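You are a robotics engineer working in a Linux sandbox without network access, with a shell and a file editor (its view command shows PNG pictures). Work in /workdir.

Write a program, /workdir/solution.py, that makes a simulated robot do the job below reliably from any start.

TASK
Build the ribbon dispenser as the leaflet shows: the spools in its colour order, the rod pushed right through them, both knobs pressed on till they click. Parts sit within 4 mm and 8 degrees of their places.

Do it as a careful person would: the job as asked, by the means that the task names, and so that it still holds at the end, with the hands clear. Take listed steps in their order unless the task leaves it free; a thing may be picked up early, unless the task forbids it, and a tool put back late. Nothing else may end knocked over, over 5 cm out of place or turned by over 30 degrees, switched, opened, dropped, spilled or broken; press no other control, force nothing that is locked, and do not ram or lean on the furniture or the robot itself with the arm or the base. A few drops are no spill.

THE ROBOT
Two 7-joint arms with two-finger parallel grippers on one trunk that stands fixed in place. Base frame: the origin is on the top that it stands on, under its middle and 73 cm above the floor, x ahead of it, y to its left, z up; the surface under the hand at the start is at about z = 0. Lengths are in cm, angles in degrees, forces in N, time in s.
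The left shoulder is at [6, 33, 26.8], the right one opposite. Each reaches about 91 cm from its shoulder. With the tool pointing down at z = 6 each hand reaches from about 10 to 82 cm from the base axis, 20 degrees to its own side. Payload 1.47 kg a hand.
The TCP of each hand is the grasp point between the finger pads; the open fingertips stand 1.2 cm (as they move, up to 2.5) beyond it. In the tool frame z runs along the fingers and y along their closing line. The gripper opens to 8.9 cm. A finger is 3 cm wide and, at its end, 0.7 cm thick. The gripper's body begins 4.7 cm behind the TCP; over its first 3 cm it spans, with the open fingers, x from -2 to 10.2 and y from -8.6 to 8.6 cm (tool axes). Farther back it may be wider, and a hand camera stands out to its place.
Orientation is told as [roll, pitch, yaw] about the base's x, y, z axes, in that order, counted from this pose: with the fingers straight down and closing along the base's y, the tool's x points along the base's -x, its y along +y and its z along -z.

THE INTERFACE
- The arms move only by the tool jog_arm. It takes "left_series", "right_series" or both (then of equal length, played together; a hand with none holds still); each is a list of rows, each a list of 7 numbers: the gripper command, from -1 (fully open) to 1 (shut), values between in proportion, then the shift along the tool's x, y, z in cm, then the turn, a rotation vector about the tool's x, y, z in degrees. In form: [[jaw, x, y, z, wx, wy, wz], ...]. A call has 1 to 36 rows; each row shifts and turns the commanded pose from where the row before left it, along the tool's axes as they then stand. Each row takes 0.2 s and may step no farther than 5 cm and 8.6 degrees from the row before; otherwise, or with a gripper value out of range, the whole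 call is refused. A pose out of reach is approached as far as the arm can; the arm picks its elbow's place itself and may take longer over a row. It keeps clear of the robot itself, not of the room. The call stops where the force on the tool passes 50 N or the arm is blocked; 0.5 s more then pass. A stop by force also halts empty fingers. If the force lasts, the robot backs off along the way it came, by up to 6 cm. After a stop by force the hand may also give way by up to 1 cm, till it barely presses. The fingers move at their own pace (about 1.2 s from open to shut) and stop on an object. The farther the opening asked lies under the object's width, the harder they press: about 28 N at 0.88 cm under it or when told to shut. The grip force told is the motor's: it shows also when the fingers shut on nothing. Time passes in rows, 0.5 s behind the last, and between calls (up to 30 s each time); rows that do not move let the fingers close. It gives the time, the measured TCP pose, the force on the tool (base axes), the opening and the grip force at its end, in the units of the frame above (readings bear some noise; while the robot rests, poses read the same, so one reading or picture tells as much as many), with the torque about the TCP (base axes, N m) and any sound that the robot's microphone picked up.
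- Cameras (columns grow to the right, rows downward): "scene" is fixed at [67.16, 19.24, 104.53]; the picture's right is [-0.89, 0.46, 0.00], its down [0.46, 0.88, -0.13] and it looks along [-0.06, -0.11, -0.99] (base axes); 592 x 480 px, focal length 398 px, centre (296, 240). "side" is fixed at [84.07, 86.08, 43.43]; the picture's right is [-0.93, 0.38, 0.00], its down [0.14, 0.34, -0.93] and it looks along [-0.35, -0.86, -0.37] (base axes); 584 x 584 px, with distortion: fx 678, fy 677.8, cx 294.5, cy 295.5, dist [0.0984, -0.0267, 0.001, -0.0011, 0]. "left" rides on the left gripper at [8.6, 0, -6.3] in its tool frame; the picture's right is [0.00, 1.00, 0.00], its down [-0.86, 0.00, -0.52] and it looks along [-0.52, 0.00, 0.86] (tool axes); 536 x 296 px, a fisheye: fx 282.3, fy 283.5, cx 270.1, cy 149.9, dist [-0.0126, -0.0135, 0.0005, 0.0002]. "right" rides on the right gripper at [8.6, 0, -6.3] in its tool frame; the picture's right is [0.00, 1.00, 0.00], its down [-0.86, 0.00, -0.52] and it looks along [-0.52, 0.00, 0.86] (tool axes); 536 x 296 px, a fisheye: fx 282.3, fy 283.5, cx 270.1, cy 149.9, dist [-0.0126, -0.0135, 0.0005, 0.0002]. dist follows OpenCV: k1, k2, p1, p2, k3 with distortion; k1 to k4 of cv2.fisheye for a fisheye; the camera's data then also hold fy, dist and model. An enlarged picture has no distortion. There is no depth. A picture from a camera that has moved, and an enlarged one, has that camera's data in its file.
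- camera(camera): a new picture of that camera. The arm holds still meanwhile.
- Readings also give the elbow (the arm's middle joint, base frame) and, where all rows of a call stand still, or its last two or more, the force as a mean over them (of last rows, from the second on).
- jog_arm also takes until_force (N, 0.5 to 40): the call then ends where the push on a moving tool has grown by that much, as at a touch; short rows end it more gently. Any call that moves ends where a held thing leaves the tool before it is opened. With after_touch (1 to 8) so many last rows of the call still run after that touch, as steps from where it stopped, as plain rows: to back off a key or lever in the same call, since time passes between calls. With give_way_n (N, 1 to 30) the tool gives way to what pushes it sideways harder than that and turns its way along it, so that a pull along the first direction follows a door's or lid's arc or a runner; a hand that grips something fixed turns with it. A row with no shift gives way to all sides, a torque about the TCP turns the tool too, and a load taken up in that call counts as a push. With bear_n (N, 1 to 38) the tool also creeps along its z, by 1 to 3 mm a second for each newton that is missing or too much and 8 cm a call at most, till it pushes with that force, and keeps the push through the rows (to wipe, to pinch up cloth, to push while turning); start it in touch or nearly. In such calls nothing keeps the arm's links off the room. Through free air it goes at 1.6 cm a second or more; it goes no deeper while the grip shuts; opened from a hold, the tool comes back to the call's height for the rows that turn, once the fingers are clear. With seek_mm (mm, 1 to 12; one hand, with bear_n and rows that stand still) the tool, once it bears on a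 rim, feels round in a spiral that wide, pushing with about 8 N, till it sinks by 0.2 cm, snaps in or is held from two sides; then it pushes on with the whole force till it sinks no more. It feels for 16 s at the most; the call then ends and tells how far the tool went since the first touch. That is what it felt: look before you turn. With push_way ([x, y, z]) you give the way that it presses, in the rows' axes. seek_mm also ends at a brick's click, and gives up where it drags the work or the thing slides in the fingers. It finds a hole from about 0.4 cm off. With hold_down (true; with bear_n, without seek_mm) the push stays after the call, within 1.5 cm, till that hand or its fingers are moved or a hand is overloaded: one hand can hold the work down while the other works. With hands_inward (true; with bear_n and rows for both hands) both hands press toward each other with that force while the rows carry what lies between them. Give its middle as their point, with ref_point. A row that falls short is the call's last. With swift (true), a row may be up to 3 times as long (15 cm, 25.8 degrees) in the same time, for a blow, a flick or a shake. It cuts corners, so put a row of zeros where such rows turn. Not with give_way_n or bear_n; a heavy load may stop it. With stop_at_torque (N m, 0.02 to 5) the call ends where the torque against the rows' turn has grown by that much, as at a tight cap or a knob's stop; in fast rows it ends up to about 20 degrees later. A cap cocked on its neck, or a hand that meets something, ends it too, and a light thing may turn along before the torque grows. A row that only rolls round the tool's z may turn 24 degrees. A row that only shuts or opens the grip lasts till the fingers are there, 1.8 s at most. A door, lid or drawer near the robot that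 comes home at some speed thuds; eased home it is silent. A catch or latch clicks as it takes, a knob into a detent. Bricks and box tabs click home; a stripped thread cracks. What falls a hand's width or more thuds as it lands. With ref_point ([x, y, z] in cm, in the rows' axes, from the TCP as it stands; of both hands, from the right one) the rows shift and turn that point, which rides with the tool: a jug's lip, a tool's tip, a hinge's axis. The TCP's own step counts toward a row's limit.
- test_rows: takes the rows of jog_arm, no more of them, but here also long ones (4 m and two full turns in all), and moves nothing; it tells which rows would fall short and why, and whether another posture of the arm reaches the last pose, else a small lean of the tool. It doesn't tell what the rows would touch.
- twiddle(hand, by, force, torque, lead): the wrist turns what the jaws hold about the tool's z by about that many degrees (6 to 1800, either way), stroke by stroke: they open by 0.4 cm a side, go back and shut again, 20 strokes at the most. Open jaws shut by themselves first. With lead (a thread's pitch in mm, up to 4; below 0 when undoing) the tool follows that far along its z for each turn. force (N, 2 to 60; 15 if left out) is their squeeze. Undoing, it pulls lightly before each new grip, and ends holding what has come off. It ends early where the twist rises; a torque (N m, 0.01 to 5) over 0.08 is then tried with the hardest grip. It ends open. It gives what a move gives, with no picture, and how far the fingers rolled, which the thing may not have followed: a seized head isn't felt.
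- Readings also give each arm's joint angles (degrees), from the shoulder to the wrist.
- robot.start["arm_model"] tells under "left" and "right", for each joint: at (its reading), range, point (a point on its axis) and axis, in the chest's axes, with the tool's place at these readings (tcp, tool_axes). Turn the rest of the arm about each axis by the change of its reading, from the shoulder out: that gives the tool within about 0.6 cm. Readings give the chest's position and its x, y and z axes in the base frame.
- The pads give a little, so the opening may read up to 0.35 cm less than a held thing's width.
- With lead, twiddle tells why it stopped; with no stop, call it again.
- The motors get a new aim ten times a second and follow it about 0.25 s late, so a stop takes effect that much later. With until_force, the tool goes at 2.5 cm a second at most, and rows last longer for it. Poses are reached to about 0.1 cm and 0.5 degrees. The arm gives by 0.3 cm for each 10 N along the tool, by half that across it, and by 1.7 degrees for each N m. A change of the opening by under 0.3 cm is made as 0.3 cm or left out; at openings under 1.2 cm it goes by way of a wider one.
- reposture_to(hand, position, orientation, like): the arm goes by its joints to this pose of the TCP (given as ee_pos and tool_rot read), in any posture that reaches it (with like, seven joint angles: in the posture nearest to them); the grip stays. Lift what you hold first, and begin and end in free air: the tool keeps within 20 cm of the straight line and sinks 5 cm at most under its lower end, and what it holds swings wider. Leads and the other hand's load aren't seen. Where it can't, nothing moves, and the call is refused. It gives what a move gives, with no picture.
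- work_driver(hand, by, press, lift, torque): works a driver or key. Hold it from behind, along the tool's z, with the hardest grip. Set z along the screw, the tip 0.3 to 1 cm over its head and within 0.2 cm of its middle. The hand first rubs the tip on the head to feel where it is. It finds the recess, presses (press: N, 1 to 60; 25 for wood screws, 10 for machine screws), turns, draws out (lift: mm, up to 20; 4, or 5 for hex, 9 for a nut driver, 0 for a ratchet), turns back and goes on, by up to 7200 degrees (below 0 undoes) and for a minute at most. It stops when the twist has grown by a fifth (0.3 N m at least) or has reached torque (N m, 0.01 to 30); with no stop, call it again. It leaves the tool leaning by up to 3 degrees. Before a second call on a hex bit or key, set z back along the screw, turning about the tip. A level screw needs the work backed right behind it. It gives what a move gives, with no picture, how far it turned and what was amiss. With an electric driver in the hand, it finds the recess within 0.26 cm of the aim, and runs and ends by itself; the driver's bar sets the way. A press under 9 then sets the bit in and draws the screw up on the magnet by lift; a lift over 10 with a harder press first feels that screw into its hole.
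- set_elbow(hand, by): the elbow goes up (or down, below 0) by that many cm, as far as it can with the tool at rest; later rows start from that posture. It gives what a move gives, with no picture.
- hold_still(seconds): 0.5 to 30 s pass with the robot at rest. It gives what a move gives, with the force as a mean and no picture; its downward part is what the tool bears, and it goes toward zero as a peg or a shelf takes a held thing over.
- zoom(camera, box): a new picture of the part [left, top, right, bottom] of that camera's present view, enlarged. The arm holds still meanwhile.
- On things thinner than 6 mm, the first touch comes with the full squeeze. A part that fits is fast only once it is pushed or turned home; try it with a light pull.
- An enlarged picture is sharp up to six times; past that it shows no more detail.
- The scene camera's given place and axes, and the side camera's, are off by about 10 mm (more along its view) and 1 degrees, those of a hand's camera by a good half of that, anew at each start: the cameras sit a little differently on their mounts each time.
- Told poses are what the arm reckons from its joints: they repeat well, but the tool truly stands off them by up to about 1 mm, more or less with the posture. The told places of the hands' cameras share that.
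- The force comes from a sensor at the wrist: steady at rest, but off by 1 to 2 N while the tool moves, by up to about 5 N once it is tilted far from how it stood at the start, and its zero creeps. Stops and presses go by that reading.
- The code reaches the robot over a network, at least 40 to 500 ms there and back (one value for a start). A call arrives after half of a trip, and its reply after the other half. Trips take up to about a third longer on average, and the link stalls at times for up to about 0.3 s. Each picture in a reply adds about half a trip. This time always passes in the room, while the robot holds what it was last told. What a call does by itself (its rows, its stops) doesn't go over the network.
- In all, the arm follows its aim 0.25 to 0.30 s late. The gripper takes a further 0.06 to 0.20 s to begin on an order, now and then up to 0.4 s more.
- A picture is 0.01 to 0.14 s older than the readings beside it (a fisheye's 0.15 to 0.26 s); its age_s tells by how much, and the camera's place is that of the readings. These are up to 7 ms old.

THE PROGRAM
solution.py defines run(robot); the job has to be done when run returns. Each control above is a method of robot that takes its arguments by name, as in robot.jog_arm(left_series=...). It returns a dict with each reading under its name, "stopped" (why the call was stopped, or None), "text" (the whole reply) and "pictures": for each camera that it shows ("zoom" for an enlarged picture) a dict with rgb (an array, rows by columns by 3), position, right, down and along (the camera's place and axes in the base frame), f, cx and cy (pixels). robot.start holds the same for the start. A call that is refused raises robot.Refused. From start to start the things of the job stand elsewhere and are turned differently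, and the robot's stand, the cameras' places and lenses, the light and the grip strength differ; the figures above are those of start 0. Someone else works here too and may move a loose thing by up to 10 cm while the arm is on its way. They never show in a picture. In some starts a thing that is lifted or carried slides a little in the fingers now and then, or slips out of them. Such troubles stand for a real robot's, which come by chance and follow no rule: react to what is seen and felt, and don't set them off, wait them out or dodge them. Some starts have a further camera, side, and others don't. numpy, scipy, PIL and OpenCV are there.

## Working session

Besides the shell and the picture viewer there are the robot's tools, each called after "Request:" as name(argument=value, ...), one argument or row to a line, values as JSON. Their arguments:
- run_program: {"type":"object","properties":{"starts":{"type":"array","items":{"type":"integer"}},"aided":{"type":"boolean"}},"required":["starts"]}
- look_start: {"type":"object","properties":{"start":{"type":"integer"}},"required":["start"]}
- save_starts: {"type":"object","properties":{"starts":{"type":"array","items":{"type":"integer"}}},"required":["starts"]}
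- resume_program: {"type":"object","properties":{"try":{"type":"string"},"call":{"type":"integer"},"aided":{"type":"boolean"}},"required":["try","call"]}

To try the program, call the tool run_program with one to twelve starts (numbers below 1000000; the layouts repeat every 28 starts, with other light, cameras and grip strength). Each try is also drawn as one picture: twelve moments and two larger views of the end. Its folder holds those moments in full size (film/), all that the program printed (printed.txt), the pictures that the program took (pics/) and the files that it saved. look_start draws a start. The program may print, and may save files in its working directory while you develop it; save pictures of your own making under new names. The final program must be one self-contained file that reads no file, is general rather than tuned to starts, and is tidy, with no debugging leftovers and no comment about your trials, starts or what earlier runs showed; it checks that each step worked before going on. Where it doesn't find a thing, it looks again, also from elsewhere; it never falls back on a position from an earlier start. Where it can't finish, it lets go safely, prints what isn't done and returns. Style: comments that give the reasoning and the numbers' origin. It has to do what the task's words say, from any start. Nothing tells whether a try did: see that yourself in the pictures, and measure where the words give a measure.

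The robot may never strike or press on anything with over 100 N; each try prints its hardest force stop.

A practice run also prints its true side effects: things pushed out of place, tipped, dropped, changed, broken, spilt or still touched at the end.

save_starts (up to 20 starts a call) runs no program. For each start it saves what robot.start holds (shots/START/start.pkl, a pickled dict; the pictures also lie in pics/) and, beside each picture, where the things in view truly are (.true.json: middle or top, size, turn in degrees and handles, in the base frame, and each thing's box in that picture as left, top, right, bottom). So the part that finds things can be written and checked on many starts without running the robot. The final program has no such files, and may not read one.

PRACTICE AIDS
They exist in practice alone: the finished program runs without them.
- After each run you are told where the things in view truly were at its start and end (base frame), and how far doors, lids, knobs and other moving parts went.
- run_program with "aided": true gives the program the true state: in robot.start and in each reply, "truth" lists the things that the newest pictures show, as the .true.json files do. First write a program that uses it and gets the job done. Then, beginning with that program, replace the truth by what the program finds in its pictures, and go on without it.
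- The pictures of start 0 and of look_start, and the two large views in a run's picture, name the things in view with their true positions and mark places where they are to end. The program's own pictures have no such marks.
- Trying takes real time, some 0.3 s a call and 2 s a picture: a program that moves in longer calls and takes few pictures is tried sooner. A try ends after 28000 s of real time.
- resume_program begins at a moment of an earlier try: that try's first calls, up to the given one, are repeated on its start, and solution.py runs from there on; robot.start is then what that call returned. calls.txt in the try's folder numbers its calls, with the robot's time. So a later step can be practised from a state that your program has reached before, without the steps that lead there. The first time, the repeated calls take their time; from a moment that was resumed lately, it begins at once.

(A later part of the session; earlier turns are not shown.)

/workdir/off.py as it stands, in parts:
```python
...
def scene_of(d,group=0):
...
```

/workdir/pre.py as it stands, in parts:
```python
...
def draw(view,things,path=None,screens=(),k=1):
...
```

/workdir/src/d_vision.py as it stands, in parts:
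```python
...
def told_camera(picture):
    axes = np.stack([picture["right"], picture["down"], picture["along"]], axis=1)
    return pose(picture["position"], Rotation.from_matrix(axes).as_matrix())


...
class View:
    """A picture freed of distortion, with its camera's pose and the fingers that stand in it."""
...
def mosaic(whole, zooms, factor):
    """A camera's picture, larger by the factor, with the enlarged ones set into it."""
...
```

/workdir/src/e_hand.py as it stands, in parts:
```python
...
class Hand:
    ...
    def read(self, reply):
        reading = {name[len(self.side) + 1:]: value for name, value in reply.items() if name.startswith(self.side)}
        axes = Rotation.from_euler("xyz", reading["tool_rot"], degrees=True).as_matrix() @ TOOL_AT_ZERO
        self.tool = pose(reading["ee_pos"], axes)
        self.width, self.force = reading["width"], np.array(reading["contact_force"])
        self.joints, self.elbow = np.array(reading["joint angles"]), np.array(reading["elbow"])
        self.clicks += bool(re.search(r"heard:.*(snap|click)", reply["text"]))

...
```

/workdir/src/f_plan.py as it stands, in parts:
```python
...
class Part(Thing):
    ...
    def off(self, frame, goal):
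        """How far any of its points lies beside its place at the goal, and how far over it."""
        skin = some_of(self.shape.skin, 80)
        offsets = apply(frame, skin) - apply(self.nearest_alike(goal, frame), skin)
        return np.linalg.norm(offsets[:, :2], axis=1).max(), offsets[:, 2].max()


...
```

```bash
cd /workdir && cat pre.py off.py t4.py dev_aided.py mkres.py dev_res.py; ls runs; ls runs/015_start0 runs/015_start0/pics
```

```text
import glob,pickle,json,time,sys
for f in sorted(glob.glob('/workdir/src/*.py')): exec(compile(open(f).read(),f,'exec'))
np.set_printoptions(precision=2,suppress=True,linewidth=200)
def draw(view,things,path=None,screens=(),k=1):
    im=np.exp(view.image@np.linalg.inv(OPPONENT.T))-12;im=np.clip(im*200/np.percentile(im,97),0,255).astype(np.uint8)[...,::-1]
    im=cv2.resize(im,None,fx=k,fy=k)
    for t in things:
        P,n=view.edges(t,screens)
        for p in view.project(P): cv2.circle(im,tuple(np.round(((p+.5)*k-.5)*8).astype(int)),8,(0,255,0),-1,cv2.LINE_AA,3)
    if path: cv2.imwrite(path,im)
    return im
exec(open('/workdir/pre.py').read())
def log(*a): print(*a)
def loadpic(j):
    p=json.load(open(j)); p['rgb']=np.ascontiguousarray(cv2.imread(j[:-4]+'png')[...,::-1]); return p
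def scene_of(d,group=0):
    js=sorted(glob.glob(d+'/pics/*.json'),key=lambda j:int(j.split('/')[-1].split('_')[0])); js=[j for j in js if 'true' not in j]
    whole=loadpic([j for j in js if 'scene' in j][1]); groups=[];last=-9
    for j in js:
        if 'zoom' in j and json.load(open(j))['position']==whole['position']:
            n=int(j.split('/')[-1].split('_')[0])
            if n>last+1: groups.append([])
            groups[-1].append(j);last=n
    return whole,[loadpic(j) for j in groups[group]]
def true_base(s):
    T=json.load(open(f'/workdir/shots/{s%28}/pics/000_scene.true.json'))['things']
    bar=[t for t in T if 'bar' in t['name']][0]
    return shift(*bar['centre'][:2],3.3)@turn(Z,bar['yaw']-90)@shift(-19),T
exec(open('off.py').read())
def setup(d,group=0):
    s=int(d.split('start')[1]); whole,z=scene_of(d); B,T=true_base(s)
    v0=View(whole,told_camera(whole)); b0=find_base(v0)
    F=Finder.__new__(Finder);F.base=None;F.leaflet=[];F.holders=[];F.parts=[];F.scene_fix=np.eye(4)
    v=View(mosaic(whole,z,3),told_camera(whole)); F.align(v,b0.frame); v.camera=B@inverse(b0.frame)@v.camera;F.base=Thing(BASE,B)
    if group: v=View(mosaic(whole,scene_of(d,group)[1],3),v.camera,grey=v.grey)
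    return F,v,B,T
if __name__=='__main__':
  for d in sys.argv[1:]:
    F,v,B,T=setup(d)
    cells=[B@pose(p) for p in grid(range(-6,25,10),range(-40,41,10),[-2.2])]
    out=[]
    for kind,n,key,off in ((SPOOLS,10,'spool',(0,0,0)),(PLATES,2,'plate',(0,0,.1)),(RODS,1,'rod',(0,-12.75,0)),(BARS,1,'bar',(0,0,0)),(KNOBS,2,'knob',(0,0,.9))):
        t=time.time();r=F.find(kind,v,cells,kind.rests[:1]);C=np.array([t['centre'] for t in T if key in t['name']])
        e=[np.linalg.norm(C-apply(f.frame,off),axis=1).min() for f,_ in r[:n]]
        out.append('%s %d err %.1f q %.2f next %.2f %ds'%(key,len(e),max(e,default=9),r[:n][-1][0].quality if r else 0,r[n][0].quality if len(r)>n else 0,time.time()-t))
        for f,h in r[:n]:
            F.parts.append(Part(kind,key,f.frame))
            if h:F.holders.append(Thing(h,f.frame))
    print(d[-7:],' | '.join(out),flush=True)
def run(robot):
    robot = Spy(robot)
    b = Builder(robot)
    for h in b.hands: b.park(h)
    p = robot.camera(camera='scene')['pictures']['scene']
    truth = robot.truth
    if isinstance(truth, dict): log(truth.keys()); truth = truth.get('things') or truth['scene']
    v = View(p, told_camera(p))
    b.base = Thing(BASE, find_base(v).frame)
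    board = find_leaflet(v)
    b.leaflet = [board, Thing(LEAFLET_FOOT, board.frame @ LEAFLET_TO_FOOT)]
    log('leaflet', board.point, board.quality)
    for t in truth:
        n = t['name']; f = pose(t['centre']) @ turn(Z, t['yaw'] - 90)
        if 'spool' in n: b.parts.append(Part(SPOOLS, n.split()[0], f)); b.holders.append(Thing(RACK, f))
        elif 'plate' in n: f = f @ shift(z=-.1); b.parts.append(Part(PLATES, 'plate', f)); b.holders.append(Thing(PLATE_STAND, f))
        elif 'rod' in n: f = f @ shift(y=12.65); b.parts.append(Part(RODS, 'rod', f)); b.holders.append(Thing(ROD_RESTS, f))
        elif 'bar' in n: b.parts.append(Part(BARS, 'bar', f))
        elif 'knob' in n: b.parts.append(Part(KNOBS, 'knob', f @ shift(z=-.9)))
    def tiles():
        for y in (-29, 0, 29):
            px = lens_pixels(p, apply(inverse(v.camera) @ b.base.frame, grid((-3, 22), (y - 15, y + 15), [0])))
            robot.zoom(camera='scene', box=square_round(px, p))
    tiles()
    px = lens_pixels(p, apply(inverse(v.camera) @ board.frame, grid([0], (-1, 21), (-15, -5))))
    robot.zoom(camera='scene', box=square_round(px, p))
    for h in b.hands: b.calibrate(h)
    named = lambda n: [p for p in b.parts if p.name == n]
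    jobs = [(named(c)[0], shift(0, (i - 4.5) * POCKET_PITCH, AXLE_Z)) for i, c in enumerate(COLOUR_ORDER)]
    jobs += [(p, shift(0, s * SLOT_Y, AXLE_Z)) for p, s in zip(named('plate'), (-1, 1))]
    jobs += [(named('rod')[0], shift(0, SLOT_Y + .3, AXLE_Z)), (named('bar')[0], shift(PIN_X, 0, COLLAR + .5))]
    jobs += [(p, shift(PIN_X, s * PIN_Y, COLLAR + 1)) for p, s in zip(named('knob'), (-1, 1))]
    for part, seat in jobs:
        log('==', part.name, 'call', robot.n, 't', robot.t, 'wall', time.time() - robot.t0, {k: round(v) for k, v in robot.wall.items()}, robot.pics)
        try: b.put(part, seat)
        except Exception as e:
            log('MISHAP', e, robot.n); print(part.name, str(e)[:150])
            if not isinstance(e, Mishap): log(traceback.format_exc())
            for h in b.hands:
                if h not in b.away: robot.camera(camera=h.side)
                if h.load and h.width > h.opening + 0.4: return
                h.load = None; b.park(h)
            tiles()
            log([t for t in robot.truth if part.name in t['name']])
            part.frame = None
    for h in b.hands: b.park(h)
    tiles()
# writes dev_model.py: arm model for resumed runs
import pickle,sys
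s=pickle.load(open('shots/%d/start.pkl'%(int(sys.argv[1])%28),'rb'))
open('dev_model.py','w').write('ARM_MODEL = %r\n'%s['arm_model'])
def run(robot):
    robot = Spy(robot)
    robot.start = dict(robot.start, arm_model={'left': {'at': [38.22, -20.25, -15.39, 122.28, -5.36, 77.25, -155.19], 'range': [[-175.0, 175.0], [-116.0, 118.0], [-175.0, 175.0], [-3.0, 181.0], [-175.0, 175.0], [-95.0, 178.0], [-175.0, 175.0]], 'point': [[6.0, 33.0, 0.0], [6.0, 33.0, 0.0], [-1.97, 39.27, 27.49], [2.63, 37.43, 29.24], [34.77, 23.3, 29.27], [34.77, 23.3, 29.27], [41.68, 20.08, 19.58]], 'axis': [[0.0, 0.0, -1.0], [0.6186, 0.7857, 0.0], [0.2719, -0.2141, -0.9382], [0.4008, 0.9115, -0.0918], [-0.8849, 0.4112, 0.219], [0.4213, 0.9069, -0.0007], [-0.0012, 0.0014, 1.0]], 'slides': [False, False, False, False, False, False, False], 'tcp': [41.7, 20.06, 4.6], 'tool_axes': [[-1.0, 0.0017, -0.0012], [0.0017, 1.0, -0.0014], [0.0012, -0.0014, -1.0]]}, 'right': {'at': [59.05, -22.51, -20.54, 115.91, -7.73, 85.32, -139.38], 'range': [[-175.0, 175.0], [-116.0, 118.0], [-175.0, 175.0], [-3.0, 181.0], [-175.0, 175.0], [-95.0, 178.0], [-175.0, 175.0]], 'point': [[6.0, -33.0, 0.0], [6.0, -33.0, 0.0], [0.23, -42.62, 27.07], [4.15, -39.67, 28.95], [31.22, -17.85, 33.82], [31.22, -17.85, 33.82], [36.99, -12.9, 24.13]], 'axis': [[0.0, 0.0, 1.0], [-0.8576, 0.5142, 0.0], [-0.1969, -0.3283, 0.9238], [-0.6365, 0.7595, 0.1343], [0.7568, 0.6486, -0.0813], [-0.6507, 0.7593, 0.0002], [0.0001, 0.0004, -1.0]], 'slides': [False, False, False, False, False, False, False], 'tcp': [37.0, -12.89, 9.15], 'tool_axes': [[-1.0, 0.0004, -0.0001], [0.0004, 1.0, 0.0004], [0.0001, 0.0004, -1.0]]}})
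    b = Builder(robot); truth = [{'name': 'dispenser end plate', 'centre': [44.0, -32.0, 4.7], 'yaw': 90.0}, {'name': 'dispenser end plate', 'centre': [44.0, -26.0, 4.7], 'yaw': 90.0}, {'name': 'red ribbon spool', 'centre': [57.2, -24.8, 4.0], 'yaw': 90.0}, {'name': 'orange ribbon spool', 'centre': [57.3, 25.0, 4.0], 'yaw': 90.0}, {'name': 'yellow ribbon spool', 'centre': [57.2, -33.2, 4.0], 'yaw': 90.0}, {'name': 'green ribbon spool', 'centre': [57.3, 16.6, 4.0], 'yaw': 90.0}, {'name': 'teal ribbon spool', 'centre': [57.2, -20.6, 4.0], 'yaw': 90.0}, {'name': 'blue ribbon spool', 'centre': [57.3, 33.4, 4.0], 'yaw': 90.0}, {'name': 'purple ribbon spool', 'centre': [57.2, -37.4, 4.0], 'yaw': 90.0}, {'name': 'pink ribbon spool', 'centre': [57.3, 29.2, 4.0], 'yaw': 90.0}, {'name': 'white ribbon spool', 'centre': [57.2, -29.0, 4.0], 'yaw': 90.0}, {'name': 'black ribbon spool', 'centre': [57.3, 20.8, 4.0], 'yaw': 90.0}, {'name': 'dispenser rod', 'centre': [53.9, -2.1, 3.1], 'yaw': 90.0}, {'name': 'ribbon guide bar', 'centre': [60.0, -2.0, 1.6], 'yaw': 90.0}, {'name': 'push-on knob', 'centre': [48.0, 20.0, 2.0], 'yaw': 90.0}, {'name': 'push-on knob', 'centre': [48.0, 27.0, 2.0], 'yaw': 90.0}]
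    for h, v, z in zip(b.hands, ([0.04,0.16,-0.61,0.6,0.52,0.65,41.08,-2.05,-0.12], [0.01,0.55,-0.3,-0.28,-0.23,-0.45,41.06,-2.01,-0.02]), (3.4, 3.34)):
        h.mount = h.told_mount @ nudge(np.array(v[:6])); h.base = shift(v[6], v[7], z) @ turn(Z, v[8])
    b.base = Thing(BASE, h.base)
    for h in b.hands: b.park(h)
    for h in b.hands:
        b.travel(h, b.viewpoint(h, apply(h.base, (4, 0, 0)), 0, -10, 30)); h.grey = mat_hue(h.look(), h.base)
    b.hands[1].mount = shift(y=0.1) @ b.hands[1].mount
    for t in truth:
        n = t['name']; f = pose(t['centre']) @ turn(Z, t['yaw'] - 90)
        if 'spool' in n: b.parts.append(Part(SPOOLS, n.split()[0], f)); b.holders.append(Thing(RACK, f))
        elif 'plate' in n: f = f @ shift(z=-.1); b.parts.append(Part(PLATES, 'plate', f)); b.holders.append(Thing(PLATE_STAND, f))
        elif 'rod' in n: f = f @ shift(y=12.65); b.parts.append(Part(RODS, 'rod', f)); b.holders.append(Thing(ROD_RESTS, f))
        elif 'bar' in n: b.parts.append(Part(BARS, 'bar', f))
        elif 'knob' in n: b.parts.append(Part(KNOBS, 'knob', f @ shift(z=-.9)))
    named = lambda n: [p for p in b.parts if p.name == n]
    jobs = [(named(c)[0], shift(0, (i - 4.5) * POCKET_PITCH, AXLE_Z)) for i, c in enumerate(COLOUR_ORDER)]
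    jobs += [(p, shift(0, s * SLOT_Y, AXLE_Z)) for p, s in zip(named('plate'), (-1, 1))]
    jobs += [(named('rod')[0], shift(0, SLOT_Y + .3, AXLE_Z)), (named('bar')[0], shift(PIN_X, 0, COLLAR + .5))]
    jobs += [(p, shift(PIN_X, s * PIN_Y, COLLAR + 1)) for p, s in zip(named('knob'), (-1, 1))]
    for part, seat in jobs[:10]: part.frame = b.base.frame @ seat
    for part, seat in jobs[10:]:
        log('==', part.name, 'call', robot.n, 't', robot.t, 'wall', time.time() - robot.t0, {k: round(v) for k, v in robot.wall.items()}, robot.pics)
        try: b.put(part, seat)
        except Mishap as e:
            log('MISHAP', e); print(part.name, e)
            if any(h.load for h in b.hands): return
    for h in b.hands: b.park(h)
003_start2
004_start2
005_start2
006_start2
008_start3
009_start3
010_start2
011_start2
011_start4
012_start4
013_start4
014_start1
014_start10
014_start11
014_start15
014_start3
014_start5
014_start6
014_start7
014_start8
014_start9
015_start0
015_start12
015_start13
015_start14
015_start16
015_start17
015_start18
015_start19
015_start20
015_start21
015_start22
015_start23
016_start5
runs/015_start0:
calls.pkl
calls.txt
film
film.png
log.txt
pics
printed.txt
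solution.py

runs/015_start0/pics:
000_left.json
000_left.png
000_right.json
000_right.png
000_scene.json
000_scene.png
000_side.json
000_side.png
001_left.json
001_left.png
002_right.json
002_right.png
007_scene.json
007_scene.png
008_zoom.json
008_zoom.png
009_zoom.json
009_zoom.png
010_zoom.json
010_zoom.png
011_zoom.json
011_zoom.png
012_zoom.json
012_zoom.png
013_zoom.json
013_zoom.png
014_zoom.json
014_zoom.png
015_zoom.json
015_zoom.png
016_zoom.json
016_zoom.png
```

View /workdir/start0/pics/000_scene.png

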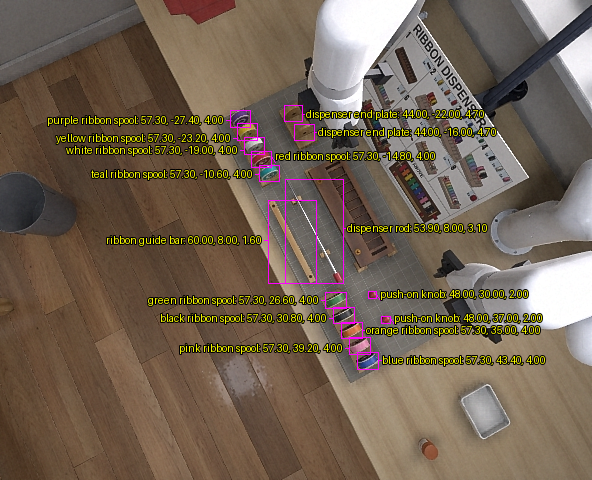

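```bash
cd /workdir && cat > /tmp/m1.py <<'E'
exec(open('/workdir/off.py').read())
for s in (0,17):
    w,z=scene_of(f'runs/015_start{s}')
    v=View(mosaic(w,z,3),told_camera(w))
    im=draw(v,[])
    cv2.imwrite(f'v/mos{s}.png',cv2.resize(im,None,fx=.75,fy=.75,interpolation=cv2.INTER_AREA))
E
python3 /tmp/m1.py
```

```text
(no output)
```

View /workdir/v/mos17.png

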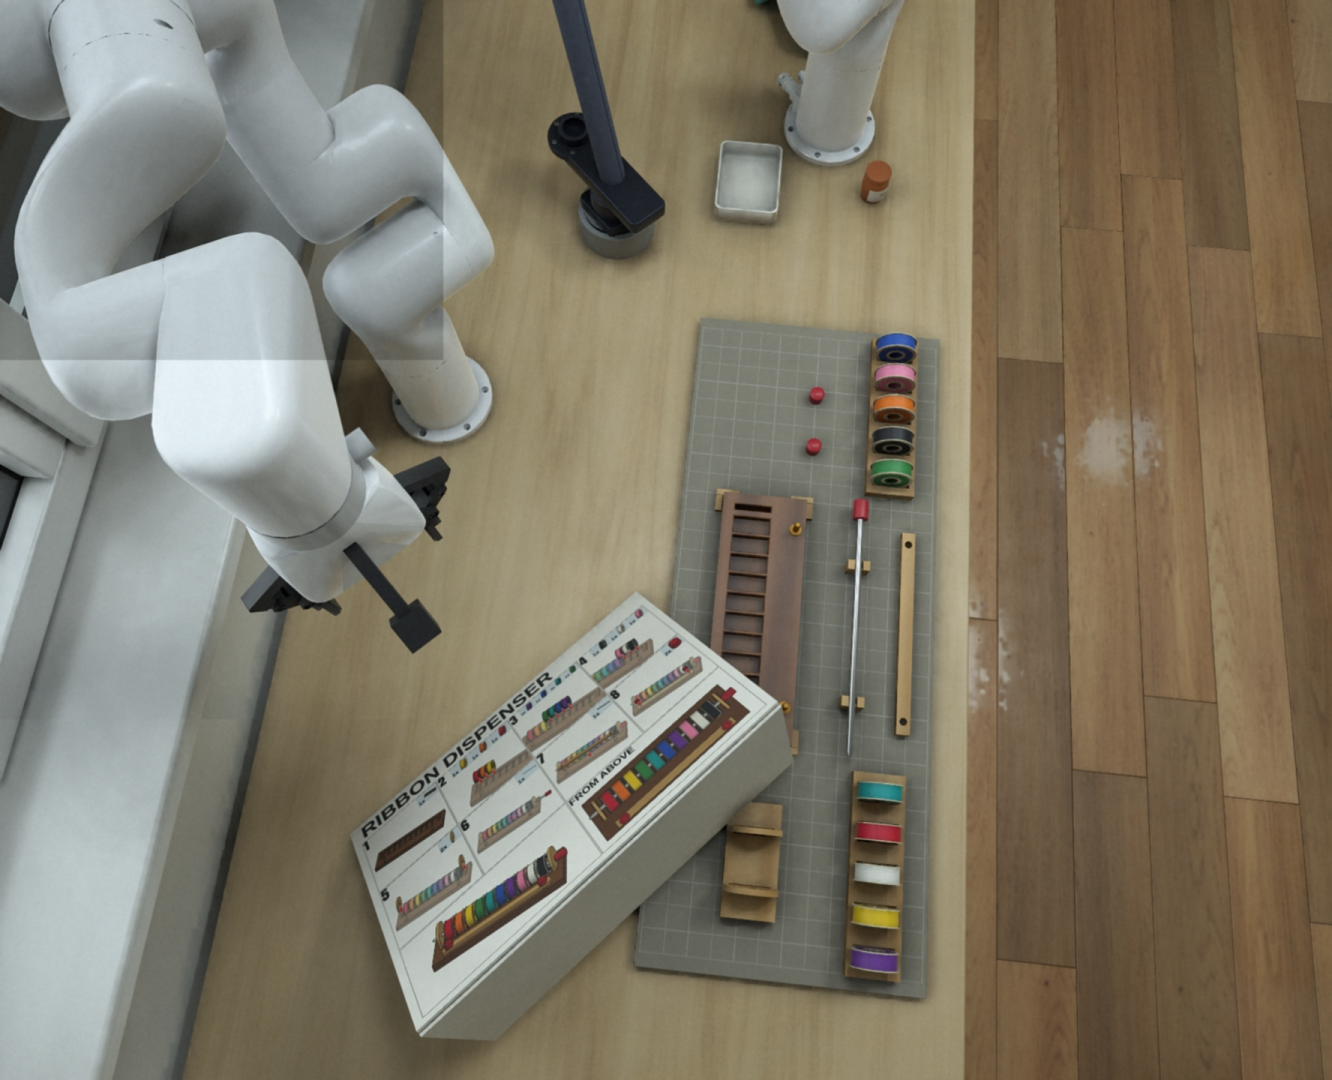

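```bash
cd /workdir && sed -n 1,60p runs/014_start9/log.txt | cut -c1-200; echo ...; grep -A60 "== plate" runs/014_start9/log.txt | cut -c1-170 | tail -95
```

```text
leaflet [20.67  5.29 11.77] 0.83
 view (0.77, ([40.62, -1.98,  4.13, -0.  ,  0.58, -0.13]))
 view (0.75, ([40.74, -2.17,  4.2 ,  0.31, -0.57, -0.3 ]))
 view (0.84, ([40.91, -1.73,  4.07,  0.22,  0.09, -0.07]))
 view (0.71, ([40.86, -1.56,  3.7 , -1.36, -0.09, -0.47]))
 view (0.68, ([40.97, -2.14,  4.21, -0.45, -0.63,  0.12]))
 view (0.83, ([41.19, -2.19,  4.18, -0.21,  0.16,  0.01]))
calib left [-0.17 -0.49  0.56  0.26 -0.14 -0.11 41.02 -2.01 -0.04] 3.33 [0.77, 0.85, 0.84, 0.85, 0.8, 0.83]
  straightened [-29.  -29.1  -0.7 119.1  -0.1  89.9 -29.7]
 view (0.71, ([40.75, -2.85,  2.82,  0.79,  0.47,  0.16]))
 view (0.74, ([40.92, -2.74,  3.39,  0.05,  0.71,  0.03]))
 view (0.82, ([40.25, -2.  ,  3.13,  0.1 ,  0.62,  0.48]))
 view (0.79, ([40.3 , -2.38,  2.88, -0.28,  0.65,  0.42]))
 view (0.76, ([41.44, -2.69,  3.06, -0.79, -0.16,  0.53]))
 view (0.8, ([41.65, -2.71,  3.52, -0.85,  0.01,  0.4 ]))
calib right [-0.24 -0.28 -0.47  0.81 -0.32  0.62 41.02 -2.09 -0.2 ] 3.26 [0.71, 0.8, 0.81, 0.77, 0.73, 0.77]
== red call 53 t 96.0 wall 92.91 {'camera': 4, 'jog_arm': 56, 'zoom': 11, 'hold_still': 9, 'reposture_to': 2} 19
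plan red right 5.82 (([ 0., -0.,  0.]), (80.46500612648765)) (([ 0., -0.,  0.]), (59.19773643514978)) 22556 2
measure red (0.85, ([ 57.17, -24.84,   3.97]), ([-0.03, -0.04, -0.03, -0.02,  0.  , -0.22]))
 at [ 0.02 -0.1   0.04  0.3  -0.18  0.08] [ 0.2 -0.4 -0.4]
 grip 4.96 [ 3.  -0.5  0.8]
 load 0.84 [ 0.    0.   -0.   -0.    0.11 -0.04] 4.96 [ 0.   0.2 -0.3]
 base (0.7, 240, ([-0.01, -0.  , -0.  , -0.  ,  0.  ,  0.  ]))
 hover [-0.03  0.01  0.01  0.06  0.37  0.  ]
 down [-0.    0.02 -0.01 -0.1   0.39 -0.02] [-0.5 -0.4  0.5]
measure red (0.82, ([ 40.83, -12.67,   4.78]), ([-0.15,  0.04,  0.02, -0.03,  0.  , -0.09]))
 OFF red ((0.15656316332995132), (0.09366924413358296)) [-0.15  0.04  0.02]
== orange call 68 t 121.3 wall 132.45 {'camera': 4, 'jog_arm': 87, 'zoom': 15, 'hold_still': 12, 'reposture_to': 2} 22
plan orange left 6.21 (([ 0., -0.,  0.]), (-81.57327387440563)) (([ 0., -0.,  0.]), (-39.36470330593281)) 20116 4
measure orange (0.85, ([57.27, 24.95,  4.07]), ([-0.03, -0.05,  0.07,  0.02,  0.  ,  0.02]))
 at [-0.05  0.   -0.    0.2   0.02  0.12] [-0.1 -0.3  0.3]
 grip 4.96 [-0.1 -0.2  0.7]
 load 0.79 [-0.04 -0.    0.04 -0.    0.1   0.01] 4.96 [-0.3 -0.2  0. ]
 base (0.82, 141, ([ 0.  ,  0.01,  0.  , -0.  , -0.  , -0.  ]))
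 hover [ 0.04  0.03  0.01 -0.15  0.2  -0.1 ]
 down [ 0.06  0.   -0.   -0.1   0.18 -0.05] [-0.2  0.1  0.5]
measure orange (0.85, ([ 40.91, -10.31,   4.89]), ([-0.1 , -0.04,  0.06,  0.04,  0.  ,  0.05]))
 OFF orange ((0.1238512258016619), (0.06357809899176786)) [-0.1  -0.04  0.06]
== yellow call 84 t 154.9 wall 180.28 {'camera': 4, 'jog_arm': 127, 'zoom': 18, 'hold_still': 16, 'reposture_to': 2} 25
plan yellow right 5.93 (([ 0., -0.,  0.]), (89.77487567004698)) (([ 0., -0.,  0.]), (53.81928584720947)) 20242 2
measure yellow (0.86, ([ 57.18, -33.22,   3.97]), ([-0.02, -0.02, -0.03,  0.02, -0.  , -0.26]))
 at [-0.03 -0.    0.02  0.1  -0.12  0.24] [0.  0.2 0.2]
 grip 4.96 [-0.1  0.   0.2]
 load 0.82 [-0.02  0.02  0.02 -0.    0.03 -0.04] 4.96 [ 0.  -0.3  0. ]
 base (0.69, 218, ([-0.01, -0.01, -0.  ,  0.  ,  0.  ,  0.  ]))
 hover [ 0.05  0.02 -0.02  0.    0.05  0.02]
 down [0.01 0.02 0.01 0.   0.05 0.02] [-0.5  0.   0.3]
measure yellow (0.86, ([41.01, -7.99,  4.8 ]), ([ 0.02, -0.  ,  0.04, -0.04,  0.  , -0.02]))
 OFF yellow ((0.03980831747392365), (0.04348617055064253)) [ 0.02 -0.    0.04]
== green call 102 t 189.3 wall 231.81 {'camera': 4, 'jog_arm': 171, 'zoom': 20, 'hold_still': 20, 'reposture_to': 2} 28
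plan green left 6.25 (([ 0., -0.,  0.]), (-72.67690415697447)) (([ 0., -0.,  0.]), (-42.67584551297162)) 23716 4
measure green (0.86, ([57.25, 16.56,  4.07]), ([-0.05, -0.04,  0.07,  0.02,  0.  ,  0.03]))
 at [ 0.01  0.04  0.03  0.1  -0.18 -0.27] [-0.2 -0.2  0.1]
 grip 4.96 [1.6 0.  0.9]
 load 0.84 [-0.01 -0.01  0.01 -0.    0.06  0.02] 4.96 [-0.3  0.  -0.3]
 base (0.75, 33, ([ 0.03,  0.06,  0.  , -0.  , -0.  , -0.01]))
 hover [-0.04  0.03 -0.01  0.04 -0.14 -0.04]
 down [ 0.01 -0.   -0.01  0.1  -0.06  0.05] [-0.1 -0.1  0.3]
measure green (0.85, ([40.99, -5.51,  4.88]), ([-0.03,  0.04,  0.05,  0.05,  0.  ,  0.03]))
 OFF green ((0.06495385539033494), (0.0589402059819397)) [-0.03  0.04  0.05]
...
== plate call 234 t 444.8 wall 632.49 {'camera': 4, 'jog_arm': 515, 'zoom': 38, 'hold_still': 45, 'reposture_to': 5} 50
plan plate right 4.73 (([ 0., -0.,  0.]), (87.58758262105323)) (([ 0., -0.,  0.]), (61.6549941542562)) 60 2
measure plate (0.7, ([ 43.92, -32.07,   4.54]), ([-0.08, -0.07, -0.06,  0.02, -0.01, -0.27]))
 at [-0.09 -0.02 -0.08  0.01  0.08 -0.07] [-0.2 -0.3 -0.4]
 grip 5.59 [ 0.3 -0.3 -0.2]
 load 0.67 [-0.03 -0.02  0.03 -0.    0.58 -0.02] 5.59 [-0.2 -0.4 -0.4]
 base (0.73, 52, ([ 0.02,  0.06, -0.  , -0.  ,  0.  , -0.  ]))
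 hover [-0.    0.05  0.05  0.29  0.1   0.04]
 down [-0.04  0.05  0.05  0.29  0.1   0.04] [-0.2 -0.3  0. ]
measure plate (0.69, ([ 41.04, -14.82,   4.73]), ([ 0.07,  0.07, -0.03,  0.01, -0.01, -0.16]))
 OFF plate ((0.10400233426826469), (0.15608953038325935)) [ 0.07  0.07 -0.03]
== plate call 251 t 477.5 wall 694.32 {'camera': 4, 'jog_arm': 570, 'zoom': 41, 'hold_still': 48, 'reposture_to': 5} 53
plan plate right 4.87 (([ 0., -0.,  0.]), (78.69024147091295)) (([ 0., -0.,  0.]), (38.15688170631526)) 80 2
measure plate (0.72, ([ 43.93, -26.07,   4.58]), ([-0.07, -0.07, -0.02, -0.  ,  0.01, -0.23]))
 at [ 0.02 -0.   -0.03 -0.01  0.1  -0.03] [-0.2 -0.5 -0.9]
 grip 5.59 [-0.3 -0.6 -0.3]
 load 0.59 [-0.01  0.01  0.04 -0.01  1.13 -0.01] 5.59 [-0.2  0.2 -0.3]
 base (0.51, 64, ([-0.08,  0.04, -0.  ,  0.  ,  0.  , -0.  ]))
 hover [ 0.02 -0.02 -0.03  0.1  -0.18 -0.2 ]
 down [ 0.04 -0.    0.05  0.1  -0.18 -0.2 ] [ 0.1 -0.7 -0.3]
measure plate (0.75, ([41.03, 10.75,  4.73]), ([-0.03,  0.04, -0.03, -0.02, -0.01,  0.07]))
 OFF plate ((0.05885275224633392), (0.0772798915800251)) [-0.03  0.04 -0.03]
== rod call 268 t 506.5 wall 753.83 {'camera': 4, 'jog_arm': 622, 'zoom': 44, 'hold_still': 51, 'reposture_to': 5} 56
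plan rod left 3.32 (([ 0., -0.,  0.]), (-66.77811008185749)) (([ 0., -0.,  0.]), (-60.39063833822797)) 2036 2
measure rod (0.76, ([53.95, 10.73,  3.04]), ([ 0.05,  0.18, -0.06,  0.01, -0.  ,  0.76]))
 at [-0.05  0.01  0.01  0.2  -0.19  0.16] [-0.6 -0.7  0.1]
 grip 1.76 [-0.8 -0.5  0.3]
 load 0.78 [-0.15  0.01  0.1   0.   -0.66  0.07] 1.76 [-0.4 -0.5 -0.6]
 load 0.72 [-0.02 -0.01  0.01  0.   -1.18 -0.07] 1.76 [-0.5 -0.4 -0.5]
 rod 0.55 [ 0.02  1.49 -0.67] [ 0.04  1.49 -0.62]
 load 0.72 [ 0.   -0.01 -0.02 -0.   -1.12 -0.01] 1.76 [-0.5 -0.7 -0.5]
 rod 0.45 [ 0.1   1.41 -0.75] [ 0.1   1.4  -0.56]
 load 0.7 [ 0.05 -0.01 -0.07 -0.   -1.52  0.02] 1.76 [-0.5 -0.2 -0.5]
 rod 0.4 [-0.17  1.37 -0.8 ] [-0.18  1.37 -0.82]
 load 0.72 [-0.    0.   -0.06  0.   -0.77 -0.02] 1.76 [-0.5 -0.5 -0.7]
 rod 0.42 [ 0.04  1.41 -0.46] [ 0.05  1.41 -0.65]
 push True [-25.06   0.21  -2.25   0.08   0.11   0.07] [-0.6 -0.2 -0.7]
 push True [-3.21  0.11 -0.92  0.08  0.31  0.07] [0.2 1.2 2.6]
MISHAP rod stuck 324
```

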